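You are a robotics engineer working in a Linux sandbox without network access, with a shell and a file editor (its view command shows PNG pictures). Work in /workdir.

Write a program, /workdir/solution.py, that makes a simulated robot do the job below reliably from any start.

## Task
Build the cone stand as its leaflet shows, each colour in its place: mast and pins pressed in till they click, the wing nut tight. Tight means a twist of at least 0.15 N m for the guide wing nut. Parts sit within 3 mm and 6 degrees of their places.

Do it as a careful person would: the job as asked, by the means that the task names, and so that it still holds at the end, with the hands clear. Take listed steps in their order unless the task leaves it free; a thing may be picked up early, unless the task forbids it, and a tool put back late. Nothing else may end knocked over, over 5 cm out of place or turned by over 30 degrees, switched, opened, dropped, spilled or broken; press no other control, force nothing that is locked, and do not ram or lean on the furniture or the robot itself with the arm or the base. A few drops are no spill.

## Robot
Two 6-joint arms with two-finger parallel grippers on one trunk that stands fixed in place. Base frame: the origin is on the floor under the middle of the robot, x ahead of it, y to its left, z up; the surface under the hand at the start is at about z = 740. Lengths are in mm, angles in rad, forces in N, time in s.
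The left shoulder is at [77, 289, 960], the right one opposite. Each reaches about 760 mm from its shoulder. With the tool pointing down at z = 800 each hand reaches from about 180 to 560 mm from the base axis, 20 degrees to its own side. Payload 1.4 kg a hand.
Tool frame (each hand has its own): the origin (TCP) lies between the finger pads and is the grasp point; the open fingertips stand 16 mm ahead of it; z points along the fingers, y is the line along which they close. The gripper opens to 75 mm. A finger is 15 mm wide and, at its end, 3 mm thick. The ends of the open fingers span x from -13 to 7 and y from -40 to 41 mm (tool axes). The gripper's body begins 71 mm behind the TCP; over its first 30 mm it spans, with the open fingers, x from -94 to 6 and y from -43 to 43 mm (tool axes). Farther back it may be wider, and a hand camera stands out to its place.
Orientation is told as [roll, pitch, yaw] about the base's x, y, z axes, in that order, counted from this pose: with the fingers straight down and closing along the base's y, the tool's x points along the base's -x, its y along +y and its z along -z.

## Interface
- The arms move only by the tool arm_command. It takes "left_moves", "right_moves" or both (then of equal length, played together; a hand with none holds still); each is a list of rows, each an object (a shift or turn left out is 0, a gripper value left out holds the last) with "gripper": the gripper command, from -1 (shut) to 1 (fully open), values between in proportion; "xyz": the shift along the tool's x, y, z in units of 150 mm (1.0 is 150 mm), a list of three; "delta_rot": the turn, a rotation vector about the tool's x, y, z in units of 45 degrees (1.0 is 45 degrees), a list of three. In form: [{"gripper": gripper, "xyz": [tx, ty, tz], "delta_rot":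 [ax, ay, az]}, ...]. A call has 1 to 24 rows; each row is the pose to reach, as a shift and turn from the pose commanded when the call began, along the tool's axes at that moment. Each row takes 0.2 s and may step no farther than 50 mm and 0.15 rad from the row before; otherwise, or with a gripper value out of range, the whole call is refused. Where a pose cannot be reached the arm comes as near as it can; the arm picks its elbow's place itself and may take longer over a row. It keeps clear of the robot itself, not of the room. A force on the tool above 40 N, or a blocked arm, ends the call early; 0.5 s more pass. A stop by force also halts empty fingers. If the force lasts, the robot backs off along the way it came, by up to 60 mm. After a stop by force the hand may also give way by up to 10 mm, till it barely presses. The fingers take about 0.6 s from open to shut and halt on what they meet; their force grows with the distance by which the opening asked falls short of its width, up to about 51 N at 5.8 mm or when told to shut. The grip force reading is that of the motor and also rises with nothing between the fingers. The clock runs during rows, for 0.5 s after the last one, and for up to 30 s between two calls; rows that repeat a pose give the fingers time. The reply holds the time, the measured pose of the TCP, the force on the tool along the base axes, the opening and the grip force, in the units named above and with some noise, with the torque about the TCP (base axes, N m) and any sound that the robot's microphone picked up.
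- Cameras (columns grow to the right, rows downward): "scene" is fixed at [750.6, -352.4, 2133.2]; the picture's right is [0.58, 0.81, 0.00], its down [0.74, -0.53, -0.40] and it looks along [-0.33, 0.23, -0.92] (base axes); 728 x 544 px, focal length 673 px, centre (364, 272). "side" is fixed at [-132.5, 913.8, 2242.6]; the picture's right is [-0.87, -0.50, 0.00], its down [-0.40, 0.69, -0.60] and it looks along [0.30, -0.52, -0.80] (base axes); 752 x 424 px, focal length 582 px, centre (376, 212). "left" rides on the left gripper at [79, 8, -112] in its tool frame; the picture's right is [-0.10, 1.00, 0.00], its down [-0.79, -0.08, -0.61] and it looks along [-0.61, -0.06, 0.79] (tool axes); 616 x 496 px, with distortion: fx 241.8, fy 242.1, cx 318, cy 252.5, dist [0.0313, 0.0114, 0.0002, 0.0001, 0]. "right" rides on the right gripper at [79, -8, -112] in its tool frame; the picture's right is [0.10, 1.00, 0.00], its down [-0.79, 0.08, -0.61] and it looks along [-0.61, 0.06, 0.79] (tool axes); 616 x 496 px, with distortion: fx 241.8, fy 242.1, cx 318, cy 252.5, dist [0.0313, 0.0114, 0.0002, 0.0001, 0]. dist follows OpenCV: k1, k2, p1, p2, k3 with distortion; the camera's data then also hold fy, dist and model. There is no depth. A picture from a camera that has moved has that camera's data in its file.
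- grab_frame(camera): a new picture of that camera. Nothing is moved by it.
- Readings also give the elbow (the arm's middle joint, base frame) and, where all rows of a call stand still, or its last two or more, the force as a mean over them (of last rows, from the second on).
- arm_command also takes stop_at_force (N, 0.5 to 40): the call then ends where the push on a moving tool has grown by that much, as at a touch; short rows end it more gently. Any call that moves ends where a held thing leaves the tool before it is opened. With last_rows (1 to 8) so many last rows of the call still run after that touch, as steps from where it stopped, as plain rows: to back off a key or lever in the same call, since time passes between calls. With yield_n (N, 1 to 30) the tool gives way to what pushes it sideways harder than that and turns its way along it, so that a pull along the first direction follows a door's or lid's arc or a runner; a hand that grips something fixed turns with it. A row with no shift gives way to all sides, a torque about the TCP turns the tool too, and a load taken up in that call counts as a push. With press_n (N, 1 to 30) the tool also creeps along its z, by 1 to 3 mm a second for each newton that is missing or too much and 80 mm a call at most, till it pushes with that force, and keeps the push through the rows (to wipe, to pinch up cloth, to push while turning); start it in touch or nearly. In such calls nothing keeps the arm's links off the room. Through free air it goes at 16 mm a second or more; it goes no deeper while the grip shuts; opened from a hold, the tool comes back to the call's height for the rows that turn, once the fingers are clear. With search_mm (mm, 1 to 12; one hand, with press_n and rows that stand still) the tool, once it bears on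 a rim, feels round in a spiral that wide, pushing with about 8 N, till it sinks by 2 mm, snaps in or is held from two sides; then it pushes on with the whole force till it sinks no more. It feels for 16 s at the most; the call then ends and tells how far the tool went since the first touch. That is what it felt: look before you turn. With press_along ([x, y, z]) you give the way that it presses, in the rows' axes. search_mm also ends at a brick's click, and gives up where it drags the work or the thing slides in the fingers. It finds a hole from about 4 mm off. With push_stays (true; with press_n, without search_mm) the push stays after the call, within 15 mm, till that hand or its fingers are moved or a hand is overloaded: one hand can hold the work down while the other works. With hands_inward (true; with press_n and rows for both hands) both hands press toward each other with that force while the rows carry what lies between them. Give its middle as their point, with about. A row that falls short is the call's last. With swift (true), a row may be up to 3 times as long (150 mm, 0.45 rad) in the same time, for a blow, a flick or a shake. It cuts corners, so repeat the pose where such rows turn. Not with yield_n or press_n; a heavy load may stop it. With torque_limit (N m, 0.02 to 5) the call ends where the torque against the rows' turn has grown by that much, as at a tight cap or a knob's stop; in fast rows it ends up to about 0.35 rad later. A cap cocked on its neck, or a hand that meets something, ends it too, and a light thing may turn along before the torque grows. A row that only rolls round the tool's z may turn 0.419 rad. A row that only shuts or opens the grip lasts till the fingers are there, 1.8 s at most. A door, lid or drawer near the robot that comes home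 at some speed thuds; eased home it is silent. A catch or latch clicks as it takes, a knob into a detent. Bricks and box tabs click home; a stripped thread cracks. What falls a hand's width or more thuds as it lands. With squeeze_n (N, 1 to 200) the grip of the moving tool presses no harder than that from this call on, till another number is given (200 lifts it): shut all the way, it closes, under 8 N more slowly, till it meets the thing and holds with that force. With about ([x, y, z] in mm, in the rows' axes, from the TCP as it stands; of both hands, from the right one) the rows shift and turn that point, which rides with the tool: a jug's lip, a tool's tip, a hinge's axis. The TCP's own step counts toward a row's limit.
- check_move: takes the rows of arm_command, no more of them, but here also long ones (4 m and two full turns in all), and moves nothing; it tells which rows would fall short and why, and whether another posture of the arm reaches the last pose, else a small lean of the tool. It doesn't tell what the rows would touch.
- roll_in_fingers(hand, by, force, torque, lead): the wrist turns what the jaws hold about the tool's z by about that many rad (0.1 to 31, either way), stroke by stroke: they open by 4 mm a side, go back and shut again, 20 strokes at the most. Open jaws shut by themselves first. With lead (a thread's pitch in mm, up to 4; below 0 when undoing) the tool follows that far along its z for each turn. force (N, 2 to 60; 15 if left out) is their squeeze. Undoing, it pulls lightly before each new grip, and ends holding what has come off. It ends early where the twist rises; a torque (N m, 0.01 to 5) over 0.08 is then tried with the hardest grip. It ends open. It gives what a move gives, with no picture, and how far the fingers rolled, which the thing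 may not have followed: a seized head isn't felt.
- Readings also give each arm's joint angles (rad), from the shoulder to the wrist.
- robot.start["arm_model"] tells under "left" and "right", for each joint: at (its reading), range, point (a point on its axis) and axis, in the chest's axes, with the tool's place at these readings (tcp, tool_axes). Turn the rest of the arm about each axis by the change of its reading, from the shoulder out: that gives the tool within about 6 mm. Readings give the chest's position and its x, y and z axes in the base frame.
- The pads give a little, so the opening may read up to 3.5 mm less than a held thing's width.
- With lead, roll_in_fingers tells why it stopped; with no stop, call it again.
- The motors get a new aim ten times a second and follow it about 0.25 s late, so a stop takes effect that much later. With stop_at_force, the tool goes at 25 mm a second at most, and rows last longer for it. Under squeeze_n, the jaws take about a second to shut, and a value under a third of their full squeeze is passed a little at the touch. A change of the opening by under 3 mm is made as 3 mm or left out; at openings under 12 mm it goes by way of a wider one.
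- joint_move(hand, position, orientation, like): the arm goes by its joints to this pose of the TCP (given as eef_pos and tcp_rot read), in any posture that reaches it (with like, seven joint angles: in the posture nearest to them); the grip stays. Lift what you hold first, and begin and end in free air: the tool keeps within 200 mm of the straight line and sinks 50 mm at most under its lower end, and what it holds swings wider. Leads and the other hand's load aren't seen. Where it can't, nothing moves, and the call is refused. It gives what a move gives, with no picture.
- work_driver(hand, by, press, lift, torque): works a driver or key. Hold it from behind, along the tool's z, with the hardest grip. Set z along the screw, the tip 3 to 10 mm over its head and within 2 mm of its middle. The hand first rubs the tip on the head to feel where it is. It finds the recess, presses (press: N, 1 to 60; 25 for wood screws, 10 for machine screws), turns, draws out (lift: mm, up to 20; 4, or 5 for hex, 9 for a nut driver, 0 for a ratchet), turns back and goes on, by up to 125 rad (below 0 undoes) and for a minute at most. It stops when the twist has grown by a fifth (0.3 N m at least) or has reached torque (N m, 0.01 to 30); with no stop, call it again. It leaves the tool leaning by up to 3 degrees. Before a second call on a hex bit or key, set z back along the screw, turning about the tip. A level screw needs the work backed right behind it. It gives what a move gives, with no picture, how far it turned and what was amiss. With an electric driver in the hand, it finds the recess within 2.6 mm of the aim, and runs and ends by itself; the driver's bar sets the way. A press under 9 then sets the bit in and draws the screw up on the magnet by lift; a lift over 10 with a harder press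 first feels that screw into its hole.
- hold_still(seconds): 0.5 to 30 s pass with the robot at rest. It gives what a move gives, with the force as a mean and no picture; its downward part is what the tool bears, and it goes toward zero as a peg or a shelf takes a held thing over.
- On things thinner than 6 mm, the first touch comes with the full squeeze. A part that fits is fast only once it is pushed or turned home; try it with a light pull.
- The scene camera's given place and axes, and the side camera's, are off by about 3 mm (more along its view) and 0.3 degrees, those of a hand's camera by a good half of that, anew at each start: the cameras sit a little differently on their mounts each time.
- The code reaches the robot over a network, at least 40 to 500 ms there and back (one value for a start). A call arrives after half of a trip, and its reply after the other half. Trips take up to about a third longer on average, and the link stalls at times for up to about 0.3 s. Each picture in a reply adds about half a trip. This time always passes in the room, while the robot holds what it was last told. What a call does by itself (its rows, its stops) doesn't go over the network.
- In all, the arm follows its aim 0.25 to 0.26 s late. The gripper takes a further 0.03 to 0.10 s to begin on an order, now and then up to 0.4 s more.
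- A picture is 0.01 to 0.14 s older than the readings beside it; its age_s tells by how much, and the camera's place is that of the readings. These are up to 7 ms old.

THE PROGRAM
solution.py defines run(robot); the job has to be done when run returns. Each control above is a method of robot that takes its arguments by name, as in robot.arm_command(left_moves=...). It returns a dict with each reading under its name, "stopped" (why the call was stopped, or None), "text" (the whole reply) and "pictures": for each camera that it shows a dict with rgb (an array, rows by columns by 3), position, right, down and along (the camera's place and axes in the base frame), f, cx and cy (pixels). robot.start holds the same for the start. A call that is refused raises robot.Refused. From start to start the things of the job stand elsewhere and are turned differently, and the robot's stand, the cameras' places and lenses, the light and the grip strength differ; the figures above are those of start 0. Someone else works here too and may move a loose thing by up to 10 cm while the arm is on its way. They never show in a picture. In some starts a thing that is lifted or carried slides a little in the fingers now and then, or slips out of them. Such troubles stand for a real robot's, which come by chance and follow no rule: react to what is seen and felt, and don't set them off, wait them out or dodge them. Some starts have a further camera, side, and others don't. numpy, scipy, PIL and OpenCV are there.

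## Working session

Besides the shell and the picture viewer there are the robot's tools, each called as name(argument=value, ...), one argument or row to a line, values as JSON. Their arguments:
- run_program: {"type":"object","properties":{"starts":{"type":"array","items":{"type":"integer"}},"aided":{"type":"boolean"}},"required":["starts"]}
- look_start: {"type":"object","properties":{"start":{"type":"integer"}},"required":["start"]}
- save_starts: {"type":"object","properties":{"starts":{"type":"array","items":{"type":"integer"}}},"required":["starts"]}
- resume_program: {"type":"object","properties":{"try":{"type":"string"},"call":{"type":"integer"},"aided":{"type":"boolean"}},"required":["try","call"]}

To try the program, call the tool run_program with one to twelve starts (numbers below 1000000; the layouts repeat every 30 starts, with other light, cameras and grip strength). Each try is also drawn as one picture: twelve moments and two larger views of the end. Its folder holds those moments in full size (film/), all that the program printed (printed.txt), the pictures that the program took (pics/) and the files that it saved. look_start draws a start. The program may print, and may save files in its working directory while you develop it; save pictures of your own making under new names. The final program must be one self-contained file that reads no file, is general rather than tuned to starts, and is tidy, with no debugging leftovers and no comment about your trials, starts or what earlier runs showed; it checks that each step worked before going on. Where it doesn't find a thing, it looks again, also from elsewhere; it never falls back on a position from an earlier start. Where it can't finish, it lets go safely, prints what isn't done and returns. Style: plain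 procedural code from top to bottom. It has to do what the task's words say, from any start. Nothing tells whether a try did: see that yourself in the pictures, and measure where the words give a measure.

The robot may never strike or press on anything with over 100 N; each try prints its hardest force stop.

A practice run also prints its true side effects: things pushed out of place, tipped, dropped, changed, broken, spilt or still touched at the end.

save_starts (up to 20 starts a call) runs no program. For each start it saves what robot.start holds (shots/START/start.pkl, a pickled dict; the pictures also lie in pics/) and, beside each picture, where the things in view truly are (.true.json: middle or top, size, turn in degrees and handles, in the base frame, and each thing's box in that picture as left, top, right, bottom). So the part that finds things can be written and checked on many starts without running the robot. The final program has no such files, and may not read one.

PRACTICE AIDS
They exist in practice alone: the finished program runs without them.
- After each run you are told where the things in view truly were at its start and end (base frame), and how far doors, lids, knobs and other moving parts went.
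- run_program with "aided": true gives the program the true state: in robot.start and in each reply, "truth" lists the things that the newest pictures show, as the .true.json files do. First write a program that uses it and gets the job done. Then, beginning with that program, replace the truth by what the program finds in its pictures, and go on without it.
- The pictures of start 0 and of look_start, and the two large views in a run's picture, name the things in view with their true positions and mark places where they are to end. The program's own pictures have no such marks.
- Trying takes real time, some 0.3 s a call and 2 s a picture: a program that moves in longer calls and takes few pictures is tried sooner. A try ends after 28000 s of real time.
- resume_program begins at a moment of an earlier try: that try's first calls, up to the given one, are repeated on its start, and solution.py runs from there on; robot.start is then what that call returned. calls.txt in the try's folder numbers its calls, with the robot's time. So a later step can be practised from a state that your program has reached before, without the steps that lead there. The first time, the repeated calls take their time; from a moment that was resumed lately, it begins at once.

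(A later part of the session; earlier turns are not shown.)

```bash
cd /workdir; cat src/g_job.py src/i_run.py
```

```text
# ---------------------------------------------------------------- picking up

def set_grip(arm, opening, rows=1, **options):
    return command(arm, np.tile(arm.q + arm.lead, (rows, 1)), opening, **options)


def grasp_pose(hold):
    """The tool's pose for this hold, and whether the fingertips are on the floor in it."""
    how, T = hold.how, pose(hold.thing)
    tool = T @ hold.pick @ how.poses[hold.grip]
    lift = floor_lift(hold.thing, T, tool, how.openings[hold.grip])
    return shift(z=lift) @ tool, lift > 1


def find_load(arm, picture):
    """Follows a load that has slid far between the fingers, or has swung about the line between their tips."""
    thing, pivot = arm.load, shift(*arm.grip_point)
    x, z = np.mgrid[-24:25:2, -24:25:2].reshape(2, -1)
    angles = np.arange(-90, 91, 3) * DEG
    tried = np.vstack([shift(x, 0, z), pivot @ turn(Y, angles) @ inverse(pivot)]) @ thing.local
    handicaps = np.r_[np.minimum(np.hypot(x, z) / 50, 0.08), 0.14 + 0 * angles]
    skins = apply(tried, thing.model.skin)
    held = ((abs(skins[..., X] + 3) < 12) & (abs(skins[..., Z]) < 16) & (abs(skins[..., Y]) > 0.4 * arm.width - 2)).any(1)
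    mark_taken(picture, ())
    scores = match([picture], thing.model, pose(arm.tool) @ tried, 1.5) - handicaps - ~held
    log('  load %.2f' % scores.max(), show(tried[scores.argmax()] @ inverse(thing.local)))
    if handicaps[scores.argmax()] and scores.max() > 0.25:
        thing.local = tried[scores.argmax()]
        loosen(thing, doubt((2, 0, 2), (0, 3, 0)), inverse(thing.local) @ pivot)


def check_load(arm, picture=None):
    """Looks where the thing sits in the fingers, in which it may have slid, and at what lies round it."""
    thing, gripped = arm.load, inverse(arm.nominal)
    picture = picture or photograph(arm.hand)[0]
    loosen(thing, doubt((0.25, 0.1, 0.25), (0.1, 0.3, 0.2)), gripped)
    quality, amount = fit([picture], [thing], trial=True).get(thing, (1, 0))
    if quality < 0.6:
        kept = thing.local
        find_load(arm, picture)
        home_in(thing, [picture], doubt((3, 0.3, 3), (1, 5, 2)), gripped)
        if np.prod(fit([picture], [thing], trial=True).get(thing, (0, 0))) < quality * amount:
            thing.local = kept
    review([picture])
    log('in hand', show(thing.local @ gripped), sig(thing, arm.tool))


def shows_nearby(thing, picture):
    """Whether a thing whose edges are not quite where they should be is there after all."""
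    home_in(thing, [picture], doubt((2, 2, 0.5), (1, 1, 200 / thing.model.radius)), level_axes(thing))
    quality, amount = fit([picture], [thing]).get(thing, (0, 0))
    return amount > 8 and quality + 0.25 * max(colour_match(picture, thing.model, pose(thing)[None])[0], 0) > 0.5


def give_up_on(arm, thing, why):
    """Takes the hand away while the thing's place is still roughly known."""
    try:
        fold(arm)
    finally:
        lose(thing, why)


def close_on(hold):
    """Reaches for the thing, keeping an eye on it, and shuts the fingers on it."""
    thing, arm, how = hold.thing, hold.arm, hold.how
    world.work = thing
    make_way(arm)
    arm.opening = opening = how.openings[hold.grip]
    planned, on_floor = grasp_pose(hold)
    travel(arm, joints_at(arm, planned @ shift(z=-REACH_IN)), opening)
    for back in (14, 2):
        picture, = photograph(arm.hand)
        seen = review([picture])
        log('moved', show(inverse(planned) @ grasp_pose(hold)[0]), sig(thing, arm.tool))
        if thing not in seen and not thing.built and not shows_nearby(thing, picture):
            give_up_on(arm, thing, 'is not where it was')
        if np.linalg.norm(pose_step(inverse(planned) @ grasp_pose(hold)[0]) / doubt(8, 10)) > 1:
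            raise Trouble(f'the {thing.kind} has moved')
        glide(arm, grasp_pose(hold)[0] @ shift(z=-back))
    settle(arm, grasp_pose(hold)[0], np.zeros(3), np.array([1.8, 1.8, how.leeway]), int(8 / how.leeway))
    if np.linalg.norm((pose(arm.tool) - grasp_pose(hold)[0])[:3, 3]) > 6:
        draw_back(arm, opening)
        raise Trouble(f'the hand does not get to the {thing.kind}')
    if on_floor:
        glide(arm, shift(z=-2) @ grasp_pose(hold)[0], 3, touching=True)
    arm.width, arm.nominal = how.widths[hold.grip], inverse(how.poses[hold.grip])
    arm.grip_point = np.array([0, 0, how.aheads[hold.grip]])
    log('off', show(inverse(grasp_pose(hold)[0]) @ pose(arm.tool)))
    if how.pinch:
        set_grip(arm, arm.width + 2)
    set_grip(arm, how.pinch, squeeze_n=how.squeeze)


def draw_back(arm, opening):
    """Opens the fingers and draws them straight back or, if the arm cannot do that, more upward."""
    set_grip(arm, opening)
    ends = shift(*(REACH_IN * unit(np.linspace(-pose(arm.tool)[:3, Z], (0, 0, 1), 4))).T) @ pose(arm.tool)
    glide(arm, ends[np.argmax(np.minimum(reach_room(arm, ends), -0.01))], 7)


def grasp(hold):
    thing, arm, how = hold.thing, hold.arm, hold.how
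    close_on(hold)
    if not -4 < arm.opening - (how.pinch or arm.width) < 2.5:
        draw_back(arm, how.openings[hold.grip])
        give_up_on(arm, thing, 'was missed by the fingers')
    arm.load, thing.model = thing, MODELS.get('held ' + thing.kind, thing.model)
    attach(thing, arm.tool, hold.pick)
    loosen(thing, doubt((0.4, 3, 0.4), (5, 0.5, 3)), inverse(arm.nominal))
    return arm


def pick_up(hold):
    """Lifts the thing clear, and farther if it has slid down in the fingers on the way."""
    thing, arm = hold.thing, grasp(hold)
    wanted = middle_of(thing)[Z] + lift_for(thing)
    glide(arm, shift(z=lift_for(thing)) @ pose(arm.tool), 5)
    thing.perch, thing.caught = None, False
    assume(thing, arm.tool, arm.nominal, doubt((50, 0.3, 50), (0.7, 90, 1)), inverse(arm.nominal))
    check_load(arm)
    if middle_of(thing)[Z] < wanted - 8:
        glide(arm, shift(z=wanted - middle_of(thing)[Z]) @ pose(arm.tool), 5)
        check_load(arm)


def let_go(arm):
    """Eases off, opens the fingers and draws them back."""
    push(arm, 0)
    thing, arm.load = arm.load, None
    attach(thing, None)
    thing.model = MODELS[thing.kind]
    draw_back(arm, arm.width + LET_GO)
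    return thing


def lay_down(arm, T):
    travel(arm, joints_at(arm, shift(z=20) @ T @ inverse(arm.load.local)))
    check_load(arm)
    for height in (6, -1):
        glide(arm, shift(z=height) @ T @ inverse(arm.load.local), 4, touching=height < 0)
    return let_go(arm)


def hold_for_laying(arm, T):
    return present_hold(arm, T, HANDLING[arm.load.kind].alike, [shift(z=25)], 0.5)


def put_away(arm):
    """Lays the load on the first free spot that the hand can bring it to."""
    for spot in free_spots(arm.load):
        for T, *_ in resting_poses(arm.load, spot):
            hold = hold_for_laying(arm, T)
            if hold:
                return lay_down(arm, T @ hold.turn)
    raise Trouble(f'there is no place to lay the {arm.load.kind} down')


def take(seat):
    """Gets a part into a hand that can bring it to the seat, by way of the table if need be.
    Returns the arm, and notes in the seat by which turn it suits the grip."""
    for _ in range(4):
        if not any(arm.load for arm in world.arms.values()):
            hold = plan_pick(take_stock(seat.kind), seat)
            log('PLAN', seat.kind, hold.arm.hand, hold.grip, '%.1f' % hold.cost, show(grasp_pose(hold)[0]))
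            pick_up(hold)
        arm = next(arm for arm in world.arms.values() if arm.load)
        onward = present_hold(arm, seat_pose(seat), seat.turns[arm.hand], seat.moves, 0)
        if onward:
            seat.turn = onward.turn
            return arm
        plans = (plan_stop(arm.load, lambda T, _: hold_for_laying(arm, T), seat, caution) for caution in (1, 0.5, 0))
        hold, T = next(filter(None, plans), (None, None))
        if not hold:
            break
        log('STOP', show(T))
        thing = lay_down(arm, T @ hold.turn)
        thing.last_seen = middle_of(thing)
        examine(thing, thing.last_seen, 30)
    raise Trouble(f'no good grip on the {seat.kind}')


# ---------------------------------------------------------------- putting in place

def tool_over(arm, seat, height, aside=(0, 0)):
    """The tool's pose that holds its load so high over the seat."""
    return seat_pose(seat) @ shift(*aside, height) @ seat.turn @ inverse(arm.load.local)


def tip_of(thing):
    return np.array([[0, 0, thing.model.skin[:, Z].min()]])


def offset_from(seat, thing):
    """Where the thing's lower end is, counted from where it belongs."""
    return (apply(inverse(seat_pose(seat)) @ pose(thing), tip_of(thing)) - tip_of(thing))[0]


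def aim(arm, seat, height, aside=(0, 0), slack=0.8):
    settle(arm, tool_over(arm, seat, height, aside), apply(arm.load.local, tip_of(arm.load))[0], np.array([slack, slack, 2.5]))


# A soft arm slides forward as it meets something, so the tries close round a seat begin behind it.
ASIDE = np.vstack([[0, 0, 0], 1.4 * round_about(6)[[3, 4, 2, 5, 1, 0]],
                   2.8 * round_about(10)[[5, 7, 3, 6, 4, 8, 2, 9, 1, 0]]])[:, :2] - (0.6, 0)


def hover(arm, seat):
    """Brings the load over its seat, and down to just above where it enters."""
    height = HANDLING[seat.kind].entry
    make_way(arm)
    travel(arm, joints_at(arm, tool_over(arm, seat, height + 16)))
    for above, slack in ((8, 3.0), (4, HANDLING[seat.kind].slack)):
        check_load(arm)
        log('rel', offset_from(seat, arm.load), sig(arm.load, seat.parent))
        if np.linalg.norm(offset_from(seat, arm.load)[:2]) > 25:
            raise Trouble('the stand has moved')
        aim(arm, seat, height + above, ASIDE[0], slack)
    checkpoint('above ' + arm.load.kind)


def seen_from(arm, point):
    return unit(pose(world.cameras[arm.hand])[:3, 3] - point)


def watch(arm):
    """Has the other hand's camera look at the load's lower end from the side."""
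    point = apply(pose(arm.load), tip_of(arm.load))[0]
    picture = look_at(world.arms[OTHER[arm.hand]], point, 150, [seen_from(arm, point)], steep=0.4)
    if picture:
        check_load(arm, picture)


def sink(arm, seat, aside, force, bottom=-1.0):
    """Slides the load down as far as a push of this force takes it. Returns its height over the seat."""
    height, drift = offset_from(seat, arm.load)[Z], aside
    entry = HANDLING[seat.kind].entry
    drop = max(height - entry, 1.5) + 2.5
    while height > bottom:
        drop = min(height - bottom + 3, drop)
        glide(arm, tool_over(arm, seat, height - drop, aside + np.clip((drift - aside) / 2, -1, 1)), 4, touching=True)
        free = height - offset_from(seat, arm.load)[Z] > 0.6 * drop
        if not free:
            push(arm, force, 1)
        if not free and force > 5:
            push(arm, 0)
        before, (*drift, height) = height, offset_from(seat, arm.load)
        drop = 5 if height > entry - 4 else 15 if free and height > 25 else 10
        log('   sink', np.r_[drift, height])
        if before - height < 2:
            break
    return height


def lower(arm, seat, enough, force=3.0, bottom=-1.0):
    """Lowers the load to its seat. Where it catches, it is lifted a little and tried again close by."""
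    droop = arm.droop
    height = sink(arm, seat, ASIDE[0], force, bottom)
    for count, aside in enumerate(ASIDE):
        set_droop(arm, droop)
        if height < enough:
            make_way(arm)
            return
        glide(arm, shift(z=5) @ pose(arm.tool), 4, touching=True)
        if count in (0, 7):
            loosen(seat.parent, doubt(0, (0.7, 0.7, 0)) * (seat.parent is not world.base))
            watch(arm)
            log('rel', offset_from(seat, arm.load), sig(arm.load, seat.parent))
        aim(arm, seat, offset_from(seat, arm.load)[Z], aside, 0.6)
        height = sink(arm, seat, aside, force, bottom)
    draw_out(arm, seat)
    raise Trouble(f'the {seat.kind} does not go into its place')


def draw_out(arm, seat):
    glide(arm, shift(z=HANDLING[seat.kind].entry + 12 - offset_from(seat, arm.load)[Z]) @ pose(arm.tool), 5)


def find_caught(thing, seat, pictures):
    """Looks for a part that has caught somewhere over its seat, so that it can be taken off again."""
    heights = np.repeat(np.arange(2, HANDLING[seat.kind].entry + 8, 2.0), 150)
    steps = world.random.normal(size=(len(heights), 6)) * doubt((2, 2, 1), (10, 10, 0))
    tried = shift(z=heights) @ seat.local @ step_pose(steps)
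    for picture in pictures:
        mark_taken(picture, ())
    put(thing, tried[match(pictures, thing.model, pose(seat.parent) @ tried, 2).argmax()], doubt(1, 3), seat.parent)
    score = home_in(thing, pictures, doubt(1.5, (5, 5, 1)))
    quality, amount = fit(pictures[-1:], [thing]).get(thing, (0, 0))
    log('CAUGHT?', '%.2f/%.0f' % (quality, amount), show(inverse(seat_pose(seat)) @ pose(thing)))
    attach(thing, None)
    thing.caught = score > 0.25 and quality > 0.53 and amount > 20
    return thing.caught


def confirm(arm, thing, seat, clicked=False):
    """Checks that the thing has come to rest in its seat: by its edges in one picture, or else by its colour in several.
    From then on it is a landmark."""
    sigmas = doubt((0.4, 0.4, 0.5), 1) if clicked else doubt((2, 2, 4), 0.7) if seat.kind in CONE_COLOURS else doubt((0.6, 0.6, 4), 1.5)
    pictures, colours, clear_view = [], [], False
    for steep in (None, 0.8, 0.5):
        put(thing, seat.local, sigmas, seat.parent)
        picture = look_from_near(middle_of(thing), 170, steep=steep) if steep else photograph(arm.hand)[0]
        if not picture:
            continue
        mark_taken(picture, ())
        pictures.append(picture)
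        colours.append(colour_match(picture, thing.model, pose(thing)[None])[0])
        home_in(thing, [picture], sigmas)
        quality, amount = fit([picture]).get(thing, (0, 0))
        log('CONFIRM', thing.kind, '%.2f/%.0f %.2f' % (quality, amount, colours[-1]), show(inverse(seat_pose(seat)) @ pose(thing)), sig(thing, seat.parent))
        if quality > 0.53 and amount > 20 and np.linalg.norm(offset_from(seat, thing)) < 5 and (clicked or colours[-1] > -0.8):
            break
        clear_view |= amount > 60
    else:
        if (clear_view or np.mean(colours) < -0.1) and not clicked:
            if find_caught(thing, seat, pictures):
                raise Trouble(f'the {seat.kind} has caught on its way down')
            lose(thing, 'has not come to rest in its place')
        put(thing, seat.local, sigmas, seat.parent)
    thing.built, thing.perch = True, None
    return thing


def after_slip(seat):
    """Looks after a part that has left the fingers over its seat. Returns the part if it has slid into place."""
    (arm, thing), world.slip = world.slip, None
    if np.linalg.norm((thing.last_seen - seat_pose(seat)[:3, 3])[:2]) > 20:
        return None
    draw_back(arm, arm.width + LET_GO)
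    if thing.kind in ('mast', 'pin', 'nut'):
        thing.perch = Record(parent=seat.parent, local=shift(z=5) @ seat.local @ seat.turn)
        return None
    return confirm(arm, thing, seat)


# ---------------------------------------------------------------- the steps

def press_home(arm, seat, clicks):
    """Presses ever harder till one more click is heard."""
    for force in (13, 17, 21, 25, 29, 33):
        if world.clicks > clicks or push(arm, force)['stopped']:
            break
        if world.clicks == clicks and offset_from(seat, arm.load)[Z] < -13:
            push(arm, 0)
            draw_out(arm, seat)
            check_load(arm)
            raise Trouble(f'the {seat.kind} has given way in the fingers')


def press_in(seat):
    """Mast and pins. One that does not click is left standing in its socket, and pressed again with a fresh grip."""
    arm = take(seat)
    hover(arm, seat)
    clicks = world.clicks
    lower(arm, seat, 0.72 * HANDLING[seat.kind].entry, 8, 5)
    for count in range(3):
        press_home(arm, seat, clicks)
        thing = let_go(arm)
        if world.clicks > clicks:
            return confirm(arm, thing, seat, clicked=True)
        checkpoint('no click')
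        thing.perch = Record(parent=seat.parent, local=shift(z=5) @ seat.local)
        put_on_perch(thing)
        if count < 2:
            arm = grasp(plan_pick([thing], seat))
            world.variety += 0.4
    raise Trouble(f'the {seat.kind} does not click')


def slip_on(seat):
    """Parts that only have to be slid down to their seat."""
    how = HANDLING[seat.kind]
    low = make_seat(seat.kind, seat.parent, shift(z=how.short) @ seat.local)
    arm = take(low)
    hover(arm, low)
    if how.short:
        glide(arm, tool_over(arm, low, 11), 8)
        check_load(arm)
        aim(arm, low, 8, ASIDE[0])
    lower(arm, low, how.enough)
    return confirm(arm, let_go(arm), seat)


def set_cone(seat):
    """A cone has play on its holder, so it is watched from two sides, and set down anew till it stands in the middle."""
    arm = take(seat)
    hover(arm, seat)
    lower(arm, seat, SPOOL.enough, bottom=13)
    loosen(arm.load, doubt((1, 0, 0.5), (0, 1.5, 0)), inverse(arm.nominal))
    check_load(arm)
    watch(arm)
    make_way(arm)
    for slack in (1.3, 1.5, 1.8, 2.1):
        aim(arm, seat, 4.5)
        lower(arm, seat, SPOOL.enough, bottom=1.5)
        if np.linalg.norm(offset_from(seat, arm.load)[:2]) < slack:
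            break
    thing = confirm(arm, let_go(arm), seat)
    assume(thing, seat.parent, seat.local, doubt((50, 50, 0.5), (0.3, 0.3, 90)))
    picture = look_from_near(middle_of(thing), 200, [seen_from(arm, middle_of(thing))], steep=0.6)
    if picture:
        fit([picture])
    log('CENTRED', offset_from(seat, thing))
    if np.linalg.norm(offset_from(seat, thing)[:2]) > 2.4 + 0.2 * world.variety ** 3:
        attach(thing, None)
        thing.built, thing.caught = False, True
        raise Trouble(f'the {seat.kind} cone stands off the middle')
    return thing


def slide_collar(seat):
    """The hand can only follow the collar down the mast if it leans well back. So it lets the collar turn in a light grip."""
    collar = next(thing for thing in world.things if thing.kind == 'collar')
    leaning = np.array([hold[0] for hold in grips([(0, 0, 9)], range(56, 80, 2), 10, 26, 0)])
    top = make_seat('collar', seat.parent, shift(z=COLLAR_SLIDE) @ seat.local)

    def way_down(arm, T, spin, stop):
        """The leaning grip with the most room from the top of the mast to so high over the seat, or None."""
        costs = holds_at(arm, collar, T @ shift(z=stop), spin[None], shift(z=np.linspace(20, COLLAR_SLIDE - stop, 5)),
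                         leaning, np.full(len(leaning), 26 + LET_GO), 0.5).costs
        return leaning[costs.argmin()] if np.isfinite(costs.min()) else None

    for stop in (0, 15, 30, 60):
        top.turns = {hand: np.array([spin for spin in spins(4) if way_down(arm, seat_pose(seat), spin, stop) is not None])
                     for hand, arm in world.arms.items()}
        if any(np.isfinite(holds.costs).any() for holds in seat_holds(collar, top, 0.5).values()):
            break
    arm = take(top)
    hover(arm, top)
    lower(arm, top, 8, 5)
    low = make_seat('collar', seat.parent, shift(z=stop) @ seat.local)
    low.turn = top.turn
    grip = way_down(arm, seat_pose(seat), low.turn, stop)
    if grip is None:
        draw_out(arm, top)
        raise Trouble('no room to lead the collar down')
    log('stop', stop, 'grip', show(grip), 'had', show(inverse(collar.local)))
    set_grip(arm, 0, squeeze_n=4)
    pivot = shift(*arm.grip_point)
    lean = pose_step(collar.local @ grip)[4]
    glide(arm, pose(arm.tool) @ pivot @ turn(Y, lean) @ inverse(pivot), 5, touching=True)
    collar.local, arm.nominal = pivot @ turn(Y, -lean) @ inverse(pivot) @ collar.local, inverse(grip)
    loosen(collar, doubt((1.5, 0, 1.5), (0, 3, 0)), grip)
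    check_load(arm)
    log('rel', offset_from(low, collar))
    checkpoint('pivoted')
    lower(arm, low, 25)
    return confirm(arm, let_go(arm), seat)


COLLAR_SLIDE = 156.0


# ---------------------------------------------------------------- the job

def do(step, kind, parent, x, y, z):
    """Carries out a step and returns the part. After a mishap it begins anew, with more and more variety in the choice of grips."""
    seat, world.shyness = make_seat(kind, parent, shift(x, y, z)), 0.0
    for attempt in range(8):
        world.variety = 0.4 * attempt
        try:
            return (world.slip and after_slip(seat)) or step(seat)
        except (Trouble, ValueError) as trouble:
            print(f'{kind}: {trouble}')
            log('TROUBLE', trouble, __import__('traceback').format_exc()[-900:] if isinstance(trouble, ValueError) else '')
            checkpoint('trouble')
    raise Trouble(f'the {kind} is not in its place')


def build():
    base = world.base
    mast = do(press_in, 'mast', base, 75, 0, 11)
    do(slide_collar, 'collar', mast, 0, 0, 34)
    pins = [do(press_in, 'pin', base, 0, y, 20) for y in PIN_PLACES]
    for kind, height in (('dish', 8), ('pad', 11), ('holder', 24)):
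        for pin in pins:
            do(slip_on, kind, pin, 0, 0, height)
    for colour, pin in zip(CONE_COLOURS, pins):
        do(set_cone, colour, pin, 0, 0, 17)
    do(slip_on, 'guide', mast, 0, 0, MAST_LENGTH)
    do(slip_on, 'washer', mast, 0, 0, MAST_LENGTH + 12)
    do(screw_on, 'nut', mast, 0, 0, MAST_LENGTH + 14)


def run(robot):
    set_up(robot)
    try:
        survey()
        build()
        print('The cone stand is built.')
    except (Trouble, ValueError) as trouble:
        print(f'Not done: {trouble}, and the steps after it are left out.')
    for arm in sorted(world.arms.values(), key=lambda arm: arm.load is None):
        try:
            if arm.load:
                put_away(arm)
            fold(arm)
        except (Trouble, ValueError) as trouble:
            print(f'The {arm.hand} hand is not clear: {trouble}.')
```

```bash
cd /workdir; cat src/d_motion.py; cat dev/sub.py; cat dev/job.py
```

```text
# ---------------------------------------------------------------- room to move

def gaps_to(thing, centres, radii):
    """The gap between a thing and each ball."""
    shape = thing.model
    local = apply(inverse(pose(thing)), centres)
    gaps = np.linalg.norm(local - shape.middle, axis=-1) - shape.radius
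    near = gaps - radii < 40
    gaps[near] = np.maximum.reduceat(local[near] @ shape.planes[:, :3].T - shape.planes[:, 3], shape.firsts, 1).min(1)
    return gaps - radii


def own_gaps(arm, joints, opening):
    """The room that is left before the robot, going by its readings, keeps the hand off its trunk or upper arm."""
    frames, balls = links(arm.hand, readings_for(arm, joints), shift(*SHOULDER[arm.hand])), hand_balls(arm.hand, opening)
    hand = apply(frames[6], balls[:, :3])
    own = np.concatenate([apply(frames[0], COLUMN), apply(frames[1], LINK_BALLS[1][:, :3])], 1)
    to_trunk = gaps_to(*known('trunk'), hand, balls[:, 3] + np.where(balls[:, X] > 20, 1, 12)).min(1)
    to_arm = (np.linalg.norm(hand[:, ::-2, None] - own[:, None], axis=3).min(2) - balls[::-2, 3]).min(1) - 52
    return np.minimum(to_trunk, to_arm) - world.shyness


def hand_gaps(arm, tools, opening, skip=(), other=True, berth=5.0):
    """The room round the hand and arm at each of these reachable tool poses. All but the fingers get a berth."""
    balls, joints = hand_balls(arm.hand, opening), joints_at(arm, tools)
    balls[2 * len(FINGER_BALLS):, 3] += berth
    centres, radii = arm_balls(true_links(arm, joints))
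    centres, radii = np.concatenate([apply(tools, balls[:, :3]), centres], 1), np.r_[balls[:, 3], radii + berth]
    return np.minimum(own_gaps(arm, joints, opening) - berth, ball_gaps(arm, centres, radii, skip, other))


def ball_gaps(arm, centres, radii, skip=(), other=True):
    gaps = np.full(len(centres), 40.0)
    low, high = centres.min((0, 1)) - 100, centres.max((0, 1)) + 100
    for thing in known():
        middle = apply(pose(thing), thing.model.middle[None])[0]
        if thing not in skip and np.linalg.norm(np.clip(middle, low, high) - middle) < thing.model.radius:
            gaps = np.minimum(gaps, gaps_to(thing, centres, radii).min(1))
    if other:
        others, sizes = robot_balls(world.arms[OTHER[arm.hand]])
        for centre, size in zip(others, sizes):
            if (centre > low).all() and (centre < high).all():
                gaps = np.minimum(gaps, (np.linalg.norm(centres - centre, axis=2) - radii).min(1) - size - 8)
    return gaps


def path_gaps(arm, joints):
    """The room round the arm and what it holds at each of these true joint angles."""
    tools = true_links(arm, joints)[6] @ arm.tool.local
    load = arm.load
    gaps = hand_gaps(arm, tools, arm.opening, (load,))
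    if load:
        gaps = np.minimum(gaps, ball_gaps(arm, apply(tools @ load.local, load.model.skin), 0.0, (load,)))
    return gaps


def reach_room(arm, tools):
    """The joints need room both as they read and as they stand. Where a stretched elbow makes the two differ much,
    the arm's errors no longer follow their model."""
    read = readings_for(arm, joints_at(arm, tools))
    real = solve_joints(arm.hand, inverse(shift(*SHOULDER[arm.hand])) @ tools @ inverse(arm.tool.local))
    return np.fmin(np.minimum(joint_room(read), joint_room(real) + 0.025), 0.3 - (read - real)[..., 2])


def between(arm, a, b, step, turn_step):
    """Joint angles from a to b, so many that the tool and wrist step no farther than given."""
    tools = links(arm.hand, np.linspace(a, b, 13))[6]
    steps = pose_step(inverse(tools[:-1]) @ tools[1:])
    count = 12 * max(np.linalg.norm(steps[:, :3], axis=1).max() / step, np.linalg.norm(steps[:, 3:], axis=1).max() / turn_step)
    return np.linspace(a, b, int(max(count, abs(b - a).max() / turn_step)) + 2)[1:]


def route(arm, goal, margin=18.0):
    """Corners, as true joint angles, of a free way to the goal. Close to its ends less room will do."""
    start = true_joints(arm, arm.q)
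    ends = np.array([start, goal])
    end_tools, end_gaps = links(arm.hand, ends)[6], path_gaps(arm, ends)

    def free(a, b):
        joints = between(arm, a, b, 14, 0.07)
        apart = inverse(end_tools)[:, None] @ links(arm.hand, joints)[6]
        distances = np.linalg.norm(apart[..., :3, 3], axis=-1) + 40 * np.linalg.norm(apart[..., :3, :3] - np.eye(3), axis=(2, 3))
        return (path_gaps(arm, joints) > np.minimum(margin, (end_gaps[:, None] - 2 + 0.15 * distances).min(0))).all()

    def exits(end, tool):
        count = 50
        rises = world.random.uniform((-150, -60, 0), (40, 60, 220), (count, 3)) * np.linspace(0.25, 1.2, count)[:, None]
        rises[:4] = (0, 0, 40), (0, 0, 90), (-30, 0, 150), -80 * tool[:3, Z]
        pitches = world.random.uniform(0, 0.6, count) * (np.arange(count) >= 4)
        joints = np.vstack([np.r_[end[0], PARKED[1:]], solve_joints(arm.hand, shift(*rises.T) @ tool @ turn(Y, -pitches))])
        joints = joints[joint_room(joints) > 0.03]
        return joints[path_gaps(arm, joints) > margin / 2][:20]

    if free(start, goal):
        return [goal]
    nodes = np.vstack([ends, exits(start, end_tools[0]), exits(goal, end_tools[1])])
    lengths = np.linalg.norm(nodes[:, None] - nodes, axis=2) + 0.3
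    lengths[0, 1] = lengths[1, 0] = np.inf
    cleared, failures = np.zeros(lengths.shape, bool), np.zeros(len(nodes))
    for _ in range(120):
        distances, previous = dijkstra(lengths + ~cleared * (failures[:, None] + failures), indices=1, return_predecessors=True)
        if np.isinf(distances[0]):
            break
        way = [0]
        while way[-1] != 1:
            way.append(previous[way[-1]])
        for i, j in zip(way, way[1:]):
            if not (cleared[i, j] or free(nodes[i], nodes[j])):
                lengths[i, j] = lengths[j, i] = np.inf
                failures[[i, j]] += 0.3
                break
            cleared[i, j] = cleared[j, i] = True
        else:
            return list(nodes[way[1:]])
    return None


# ---------------------------------------------------------------- moving

FRICTION = np.array([[0.26, 0.1, 0.1, 0.3, 0.36, 0.28], [0, 0.065, 0.045, 0.15, 0, 0]]) * DEG  # idle, and per N m of load
STIFFNESS = np.array([80.0, 80, 80, 10, 10, 10])  # N m per rad
PARKED = np.array([-1.4, -0.5, 1.75, 1.0, np.pi / 2, 0.0])


def in_short_steps(arm, commands):
    """Steps that are too long for one row are halved."""
    chain = np.vstack([arm.q + arm.lead, commands])
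    tools = links(arm.hand, chain)[6]
    steps = pose_step(inverse(tools[:-1]) @ tools[1:])
    long = (np.linalg.norm(steps[:, :3], axis=1) > 48) | (np.linalg.norm(steps[:, 3:], axis=1) > 0.145)
    if not long.any():
        return commands
    return in_short_steps(arm, np.insert(commands, np.flatnonzero(long), (chain[:-1] + chain[1:])[long] / 2, 0))


def rows_for(arm, commands, opening=None):
    """The rows of a call for these joint angles."""
    steps = pose_step(inverse(links(arm.hand, arm.q + arm.lead)[6]) @ links(arm.hand, commands)[6])
    rows = [{'xyz': (step[:3] / 150).tolist(), 'delta_rot': (step[3:] / (np.pi / 4)).tolist()} for step in steps]
    if opening is not None:
        rows[0]['gripper'] = float(np.clip(opening / 37.5 - 1, -1, 1))
    return rows


def lose(thing, why):
    thing.last_seen, thing.misses = pose(thing)[:3, 3], 2
    thing.local, thing.parent, thing.model, thing.caught = None, None, MODELS[thing.kind], False
    for arm in world.arms.values():
        arm.load = None if arm.load is thing else arm.load
    raise Trouble(f'the {thing.kind} {why}')


def command(arm, commands, opening=None, **options):
    """One call. The lead is how far the command lies beyond the readings."""
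    commands = in_short_steps(arm, commands)[:24]
    try:
        reply = note(world.robot.arm_command(**{arm.hand + '_moves': rows_for(arm, commands, opening)}, **options))
    except world.robot.Refused as refusal:
        raise Trouble(f'a move of the {arm.hand} arm was refused ({refusal})')
    world.clicks += 'snap' in reply['text'] or 'click' in reply['text']
    world.shyness = 4.0 if "robot's body" in reply['text'] else world.shyness
    short = re.search(r'out of reach.*?row (\d+)', reply['text'])
    last = min(int(short.group(1)), len(commands)) - 1 if short else -1
    arm.lead = np.zeros(6) if reply['stopped'] else np.clip(commands[last], JOINT_LOW, JOINT_HIGH) - arm.q
    reply['stopped'] = reply['stopped'] or bool(short)
    arm.droop = arm.droop * (not reply['stopped'])
    if arm.load and (arm.opening < 0.4 * arm.width or arm.load.kind == 'pad' and max(arm.squeezes) < 0.4):
        world.slip = arm, arm.load
        lose(arm.load, 'has left the fingers')
    return reply


def bearing(arm, q, force):
    """How far each soft joint must be commanded ahead for the gripped point to push straight down with that force."""
    lever = links(arm.hand, q)[6][:3, :3] @ arm.grip_point
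    return jacobian(arm.hand, q).T @ np.r_[0, 0, -force, np.cross(lever, (0, 0, -force))] / 1000 / STIFFNESS


def set_droop(arm, droop):
    """Counts so much of the way from the readings to the command as droop, and the rest as lead."""
    arm.lead, arm.droop = arm.lead + arm.droop - droop, droop


def play(arm, joints, opening=None, touching=False, force=0.0, far=False, **options):
    """Leads the arm through true joint angles, a row each, making up for friction and play. Ends at a stop.
    In free air, most of what the arm then falls short by is put down to its droop, but only a little of it close to the work."""
    for part in np.array_split(joints, 1 + (len(joints) - 1) // 20):
        before, slack, commands = true_joints(arm, arm.q), arm.slack, []
        frictions = FRICTION[0] + FRICTION[1] * abs(weight_torques(arm.hand, part))
        lead = arm.lead
        for wanted, reading, friction in zip(part, readings_for(arm, part), frictions):
            lead = np.clip(lead + 3 * (wanted - before), -friction, friction)
            slack = np.clip(slack + (wanted - before) / (0.1 * DEG), -1, 1)
            commands.append(reading + lead + arm.errors[2] * (slack - arm.slack) + bearing(arm, reading, force))
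            before = wanted
        reply = command(arm, np.array(commands), opening, **options)
        if reply['stopped']:
            arm.lead *= touching
            break
        if far:
            arm.lead, arm.droop = 0.7 * lead + 0.3 * arm.lead, np.zeros(6)
        elif not touching:
            set_droop(arm, np.clip(arm.droop + 0.7 * (arm.lead - lead), -2 * friction, 2 * friction))
    return reply


def push(arm, force, drop=0.0):
    """Pushes straight down from where the tool is, or from so much lower."""
    goal = arm.q + np.linalg.solve(jacobian(arm.hand, arm.q), (0, 0, -drop, 0, 0, 0)) + bearing(arm, arm.q, force)
    count = min(len(between(arm, arm.q + arm.lead, goal, 12, 0.05)), 20)
    return command(arm, np.vstack([np.linspace(arm.q + arm.lead, goal, count + 1)[1:], goal, goal]))


def travel(arm, goal, opening=None):
    """Goes through free air to true joint angles."""
    for _ in range(3):
        corners = None if np.isnan(goal).any() else route(arm, goal) or route(arm, goal, 12) or route(arm, goal, 7)
        if corners is None:
            raise Trouble(f'no free way for the {arm.hand} arm')
        legs = [between(arm, a, b, 36, 0.11) for a, b in zip([true_joints(arm, arm.q)] + corners, corners)]
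        if not play(arm, np.vstack([np.vstack([leg, leg[-1]]) for leg in legs]), opening, far=True)['stopped']:
            return
    raise Trouble(f'the {arm.hand} arm is held up')


def glide(arm, T, step=10.0, **options):
    """Moves the tool straight to T, or as far that way as the arm reaches."""
    here = pose(arm.tool)
    way = pose_step(inverse(here) @ T)
    count = int(max(np.linalg.norm(way[:3]) / step, np.linalg.norm(way[3:]) / (0.006 * step))) + 1
    joints = joints_at(arm, blend(here, T, np.arange(1, count + 1) / count))
    joints = joints[np.cumprod(joint_room(readings_for(arm, joints)) > -0.04) > 0]
    if not len(joints):
        raise Trouble(f'the {arm.hand} arm cannot reach')
    return play(arm, np.vstack([joints, joints[-1]]), **options)


def settle(arm, T, point, slack, tries=4):
    """Glides to T again and again till a point of the tool is within the slack, given along the base's axes."""
    for _ in range(tries):
        off = apply(pose(arm.tool), point[None])[0] - apply(T, point[None])[0]
        log('      off', off)
        if np.linalg.norm(off / slack) < 1:
            return True
        if glide(arm, T, 5)['stopped']:
            break
    return False


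def fold(arm, swing=-0.35):
    """Folds the arm up, swung outward at least so far."""
    if arm.q[0] > swing + 0.1 or abs(arm.q - PARKED)[1:].max() > 0.2:
        travel(arm, np.r_[swing, PARKED[1:]])


def make_way(arm):
    fold(world.arms[OTHER[arm.hand]])


# ---------------------------------------------------------------- looking

def sight_lines_free(eyes, points, arm):
    """For each eye, the share of the points that neither a thing nor this arm hides."""
    starts, ends = np.repeat(eyes, len(points), 0), np.tile(points, (len(eyes), 1))
    hidden = np.any([hidden_by(thing, starts, ends, 0.5) for thing in known()], 0)
    rays = ends - starts
    for centre, radius in zip(*robot_balls(arm)):
        nearest = np.clip(np.sum(rays * (centre - starts), 1) / np.sum(rays * rays, 1), 0, 1)
        hidden |= np.linalg.norm(starts + nearest[:, None] * rays - centre, axis=1) < radius
    return 1 - hidden.reshape(len(eyes), -1).mean(1)


def view_poses(arm, point, distances, pitches):
    """Tool poses from which the hand's camera has the point in the clear part of its picture."""
    yaws, pitches, distances, rises = (a.ravel() for a in np.meshgrid(np.arange(0, 360, 15) * DEG, np.array(pitches) * DEG,
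                                                                    distances, (0.25, 0.6)))
    seen = apply(world.cameras[arm.hand].local, unit(np.c_[0 * rises, -rises, 1 + 0 * rises]) * distances[:, None])
    tools = tool_pose(point, yaws, pitches) @ shift(*-seen.T)
    return tools[reach_room(arm, tools) > 0.08]


def look_at(arm, point, distance=200.0, unlike=(), steep=1.0):
    """Takes a picture of the place from a free spot, if it can from another direction than the given ones."""
    tools = view_poses(arm, point, distance * np.array([1, 1.25, 1.6]), (-15, 0, 15, 30, 45, 60))
    if not len(tools):
        return None
    eyes = (tools @ world.cameras[arm.hand].local)[:, :3, 3]
    sights = unit(eyes - point)
    joints = joints_at(arm, tools)
    costs = (np.linalg.norm(eyes - point, axis=1) / distance + 1.5 * abs(steep - sights[:, Z]) + 0.15 * abs(joints - arm.q).max(1)
             - 2 * sight_lines_free(eyes, point + 12 * round_about(4) + (0, 0, 25 * (steep == 1)), world.arms[OTHER[arm.hand]]))
    for direction in unlike:
        costs += 3 * np.maximum(abs(sights @ direction) - 0.5, 0) ** 2 + 6 * np.maximum(sights @ direction - 0.85, 0)
    order = np.argsort(costs)[:200]
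    for i in order[path_gaps(arm, joints[order]) > 25][:4]:
        if route(arm, joints[i]):
            travel(arm, joints[i])
            picture, = photograph(arm.hand)
            aim_roughly(picture)
            picture.direction = sights[i]
            return picture
    return None
def sub(p,*pairs):
    p='/workdir/src/'+[f for f in __import__('os').listdir('/workdir/src') if f.startswith(p)][0] if len(p)==1 else p
    s=open(p).read()
    for a,b in zip(pairs[::2],pairs[1::2]):
        assert s.count(a)==1,(p,a,s.count(a)); s=s.replace(a,b)
    open(p,'w').write(s)
_do,_set_up,_survey=do,set_up,survey
def do(*s):
    DEV.k+=1
    if DEV.k<=len(world.done): return world.done[DEV.k-1]
    log('STEP',s[1]); r=_do(*s); world.done.append(r); checkpoint('done '+s[1]); return r
def set_up(robot):
    if not hasattr(world,'base'): _set_up(robot)
def survey():
    if not hasattr(world,'done'): _survey(); world.done=[]; checkpoint('survey')
def body(robot):
    DEV.k=0; DEV.cap=1500; real_run(robot)
```

```bash
cd /workdir; cat src/h_nut.py
```

```text
# ---------------------------------------------------------------- the wing nut
# No hand can stand upright over the stud, so the hand leans and swings round it, a quarter of a turn at a time.

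THREAD = 1.0
ROUND_WINGS = 48.0
SNUG, TIGHT = 0.28, 0.42  # N m as read, the friction of the joints included
STEM = handling(grips([(-48, 0, 4), (-34, 0, 4)], STEEP, 9, 12, 8, best=40)
                + grips([(-75, -60, 4), (-75, 60, 4)], STEEP, 9, 14, 8, yaws=(90, 270), best=40, cost=0.3), spins(1), 200, 0, 0)


def about_stud(seat, tool, angles):
    """The tool's poses as it turns about the stud."""
    return seat_pose(seat) @ turn(Z, angles) @ inverse(seat_pose(seat)) @ tool


def start_thread(seat):
    """Sets the nut on the stud and turns it in as far as the wrist goes. A light pull tells whether the thread has taken."""
    seat.turns = dict.fromkeys(SIDE, spins(36))
    seat.moves = [shift(z=8), shift(z=21), turn(Z, -20 * DEG) @ shift(z=5), turn(Z, -40 * DEG) @ shift(z=5)]
    arm = take(seat)
    hover(arm, seat)
    watch(arm)
    make_way(arm)
    for aside in ASIDE:
        aim(arm, seat, 11, aside, 0.6)
        checkpoint('aimed')
        sink(arm, seat, aside, 3, 5)
        tools = about_stud(seat, pose(arm.tool), -np.arange(0, 91, 5) * DEG)
        tools = tools[np.cumprod(reach_room(arm, tools) > 0.02) > 0]
        tools = tools[np.cumprod(hand_gaps(arm, tools, arm.opening, (arm.load, *known('washer', 'mast'))) > 0) > 0]
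        if len(tools):
            play(arm, joints_at(arm, tools), touching=True, force=3)
        push(arm, 0)
        low = offset_from(seat, arm.load)
        glide(arm, shift(z=7) @ pose(arm.tool), 3, touching=True)
        log('PULL', 5 * len(tools), low, offset_from(seat, arm.load))
        if offset_from(seat, arm.load)[Z] < low[Z] + 3.5:
            arm.load.built = True
            attach(let_go(arm), seat.parent)
            return
    raise Trouble('the nut does not take the thread')


def turning_tools(seat, pitch, yaws):
    """The tool's poses with the fingers on both sides of the nut, and their lower corners just over the washer."""
    return shift(*seat_pose(seat)[:3, 3]) @ turn(Z, yaws) @ tool_pose((8, 0, 2.5), 0, pitch) @ shift(-6, 0, -16)


def plan_strokes(nut, seat):
    """The arm and pitch for the longest stroke, up to a quarter of a turn, and the yaws along it."""
    yaws, plans = np.arange(120, -121, -5) * DEG, []
    for arm in world.arms.values():
        for pitch in np.arange(35, 71, 2.5) * DEG:
            tools = turning_tools(seat, pitch, yaws)
            room = reach_room(arm, tools)
            gaps = np.zeros(len(yaws))
            if (room > 0.02).any():
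                gaps[room > 0.02] = hand_gaps(arm, tools[room > 0.02], ROUND_WINGS, (nut,), other=False)
            costs = np.where(gaps > 0, 0.08 / (abs(room) + 0.03) + 2 / (abs(gaps) + 2), np.inf)
            plans += [(costs[i:i + count].max() + (19 - count) / 2 + abs(pitch - 0.9) + world.variety * world.random.random(),
                       arm, pitch, yaws[i:i + count]) for count in range(9, 20) for i in range(len(yaws) - count)]
    cost, arm, pitch, yaws = min(plans, key=lambda plan: plan[0])
    if np.isinf(cost):
        raise Trouble('no hand gets round the nut')
    log('STROKES', arm.hand, '%.2f' % cost, pitch / DEG, yaws[[0, -1]] / DEG)
    return arm, pitch, yaws


def yaw_of(arm):
    across = pose(arm.tool)[:3, Y]
    return np.arctan2(-across[X], across[Y])


def twist_on(arm, seat):
    """The torque with which the nut holds the hand back."""
    return (arm.moment + np.cross((pose(arm.tool) - seat_pose(seat))[:3, 3] / 1000, arm.force))[Z]


def release_nut(arm):
    """Fingers that have met over the hub are lifted out from between the wings before they open."""
    if arm.opening < 1.5:
        glide(arm, shift(z=18) @ pose(arm.tool), 6)
    set_grip(arm, ROUND_WINGS)


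def grip_nut(arm, tool, squeeze):
    """Returns whether the fingers have found the nut, if need be a little lower down."""
    for drop in (0, 1.5, 3):
        settle(arm, shift(z=-drop) @ tool, np.zeros(3), np.array([2.5, 2.5, 1.3]), 3)
        set_grip(arm, 0, squeeze_n=squeeze)
        if arm.opening > 1.5:
            return True
        release_nut(arm)
    return False


def tighten(arm, seat, tool_at, last, enough):
    """Turns on little by little, in the hardest grip, as long as the nut is stiff. Returns whether it is tight."""
    set_grip(arm, 0, squeeze_n=200)
    twists = [0.0]
    for yaw in np.arange(yaw_of(arm) - DEG, last - 3 * DEG, -1.5 * DEG):
        play(arm, joints_at(arm, tool_at(np.array([yaw, yaw]))), touching=True)
        twists.append(twist_on(arm, seat))
        log('   twist %.2f at %.1f of %.1f w %.1f' % (twists[-1], yaw_of(arm) / DEG, yaw / DEG, arm.opening))
        if np.mean(twists[-2:]) > enough:
            return True
        if len(twists) > 5 and np.mean(twists[-3:]) < 0.17:
            break
    return False


def stroke(arm, seat, tool_at, last, firm, enough):
    """Turns the nut to the last yaw, more slowly in a firm grip, or till it is tight. Returns whether it is."""
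    for _ in range(8):
        if yaw_of(arm) < last + 4 * DEG or arm.opening < 1.5:
            break
        yaws = np.unique(np.maximum(yaw_of(arm) - (2 if firm else 5) * DEG * np.arange(1, 20), last))[::-1]
        reply = play(arm, joints_at(arm, tool_at(np.r_[yaws, yaws[-1]])), touching=True, torque_limit=0.18)
        log('   stroke w %.1f twist %.2f at %.0f of %.0f' % (arm.opening, twist_on(arm, seat), yaw_of(arm) / DEG, last / DEG), firm, reply['stopped'])
        if 'torque grew' in reply['text'] or twist_on(arm, seat) > 0.24:
            firm = True
            if tighten(arm, seat, tool_at, last, enough):
                return True
    return False


def find_on_stud(nut, seat, picture):
    """Finds how high the nut stands and how it is turned."""
    tried = (shift(z=np.arange(0, 9, 0.5))[:, None] @ turn(Z, np.arange(0, 180, 6) * DEG)).reshape(-1, 4, 4)
    mark_taken(picture, ())
    scores = edge_match(picture, nut.model, seat_pose(seat) @ tried, 1)
    put(nut, seat.local @ tried[scores.argmax()], doubt(0.5, (1, 1, 5)), seat.parent)
    log('ON STUD %.2f' % scores.max(), show(tried[scores.argmax()]))


def guide_skew(picture):
    """Follows the guide, which rises and turns under the nut. Returns how far it is turned on the base."""
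    guide, = known('guide')
    loosen(guide, doubt(0, (0.5, 2, 2)))
    home_in(guide, [picture], doubt(0.1, (1, 3, 4)))
    fit([picture], [thing for thing in known() if thing.kind != 'nut'])
    log('GUIDE', show(inverse(pose(world.base)) @ pose(guide)), sig(guide, world.base))
    return pose_step(inverse(pose(world.base)) @ pose(guide))[5]


def straighten(seat):
    """Turns the guide back till its bar lies along the row of cones."""
    guide, = known('guide')
    for caution in (1, 0.5, 0):
        holds = {hand: holds_at(arm, guide, pose(guide), STEM.picks, [shift(z=5)], STEM.poses, STEM.openings, caution)
                 for hand, arm in world.arms.items()}
        hold = best_hold(guide, holds, holds, STEM)
        if hold:
            break
    else:
        raise Trouble('no hand gets to the guide')
    close_on(hold)
    start, turned = pose(hold.arm.tool), 0.0
    for _ in range(9):
        skew = guide_skew(photograph(hold.arm.hand)[0])
        if abs(skew) < 0.6 * DEG:
            break
        turned -= np.clip(skew, -2 * DEG, 2 * DEG)
        glide(hold.arm, about_stud(seat, start, turned), touching=True)
    push(hold.arm, 0)
    draw_back(hold.arm, STEM.openings[hold.grip])


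def turn_down(nut, seat, enough):
    """A light grip runs the nut down, and a firm one turns it on till its twist is enough. Returns the guide's skew."""
    arm, pitch, yaws = plan_strokes(nut, seat)
    wings = np.arctan2(pose(nut)[Y, X], pose(nut)[X, X])
    first = yaws[np.argmin(np.maximum(abs(np.sin(2 * (yaws[:-3] - wings))), 0.3))]
    free_turns = offset_from(seat, nut)[Z] / THREAD - 2

    def tool_at(angles):
        return turning_tools(seat, pitch, angles)

    make_way(arm)
    arm.opening = ROUND_WINGS
    travel(arm, joints_at(arm, shift(z=28) @ tool_at(first)), ROUND_WINGS)
    review(photograph(arm.hand))
    glide(arm, tool_at(first), 6)
    checkpoint('round')
    for count in range(60):
        if count % 2 == 0:
            guide_skew(photograph(arm.hand)[0])
        if not grip_nut(arm, tool_at(first), 12 if free_turns > 0 else 200):
            nut.built = False
            lose(nut, 'is no longer on the stud')
        tight = stroke(arm, seat, tool_at, yaws[-1], free_turns <= 0, enough)
        if tight:
            checkpoint('tight')
            push(arm, 0)
        release_nut(arm)
        if tight:
            break
        free_turns, first = free_turns - (first - yaw_of(arm)) / (2 * np.pi), yaws[0]
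        play(arm, joints_at(arm, tool_at(np.r_[np.linspace(yaw_of(arm), first, 14)[1:], first])))
    picture, = photograph(arm.hand)
    skew = guide_skew(picture)
    find_on_stud(nut, seat, picture)
    glide(arm, shift(z=28) @ pose(arm.tool), 6)
    if not tight or offset_from(seat, nut)[Z] > 3:
        raise Trouble('the nut is not tight on the washer')
    return skew


def screw_on(seat):
    """The nut drags the guide round till it clamps it, so the guide is straightened once the nut is snug."""
    nut = next(thing for thing in world.things if thing.kind == 'nut')
    if not nut.built:
        start_thread(seat)
    checkpoint('started')
    for enough in (SNUG, TIGHT, TIGHT, TIGHT):
        if abs(turn_down(nut, seat, enough)) > (2 if enough == TIGHT else 1) * DEG:
            straighten(seat)
        elif enough == TIGHT:
            return nut
    raise Trouble('the guide does not stay straight')
```

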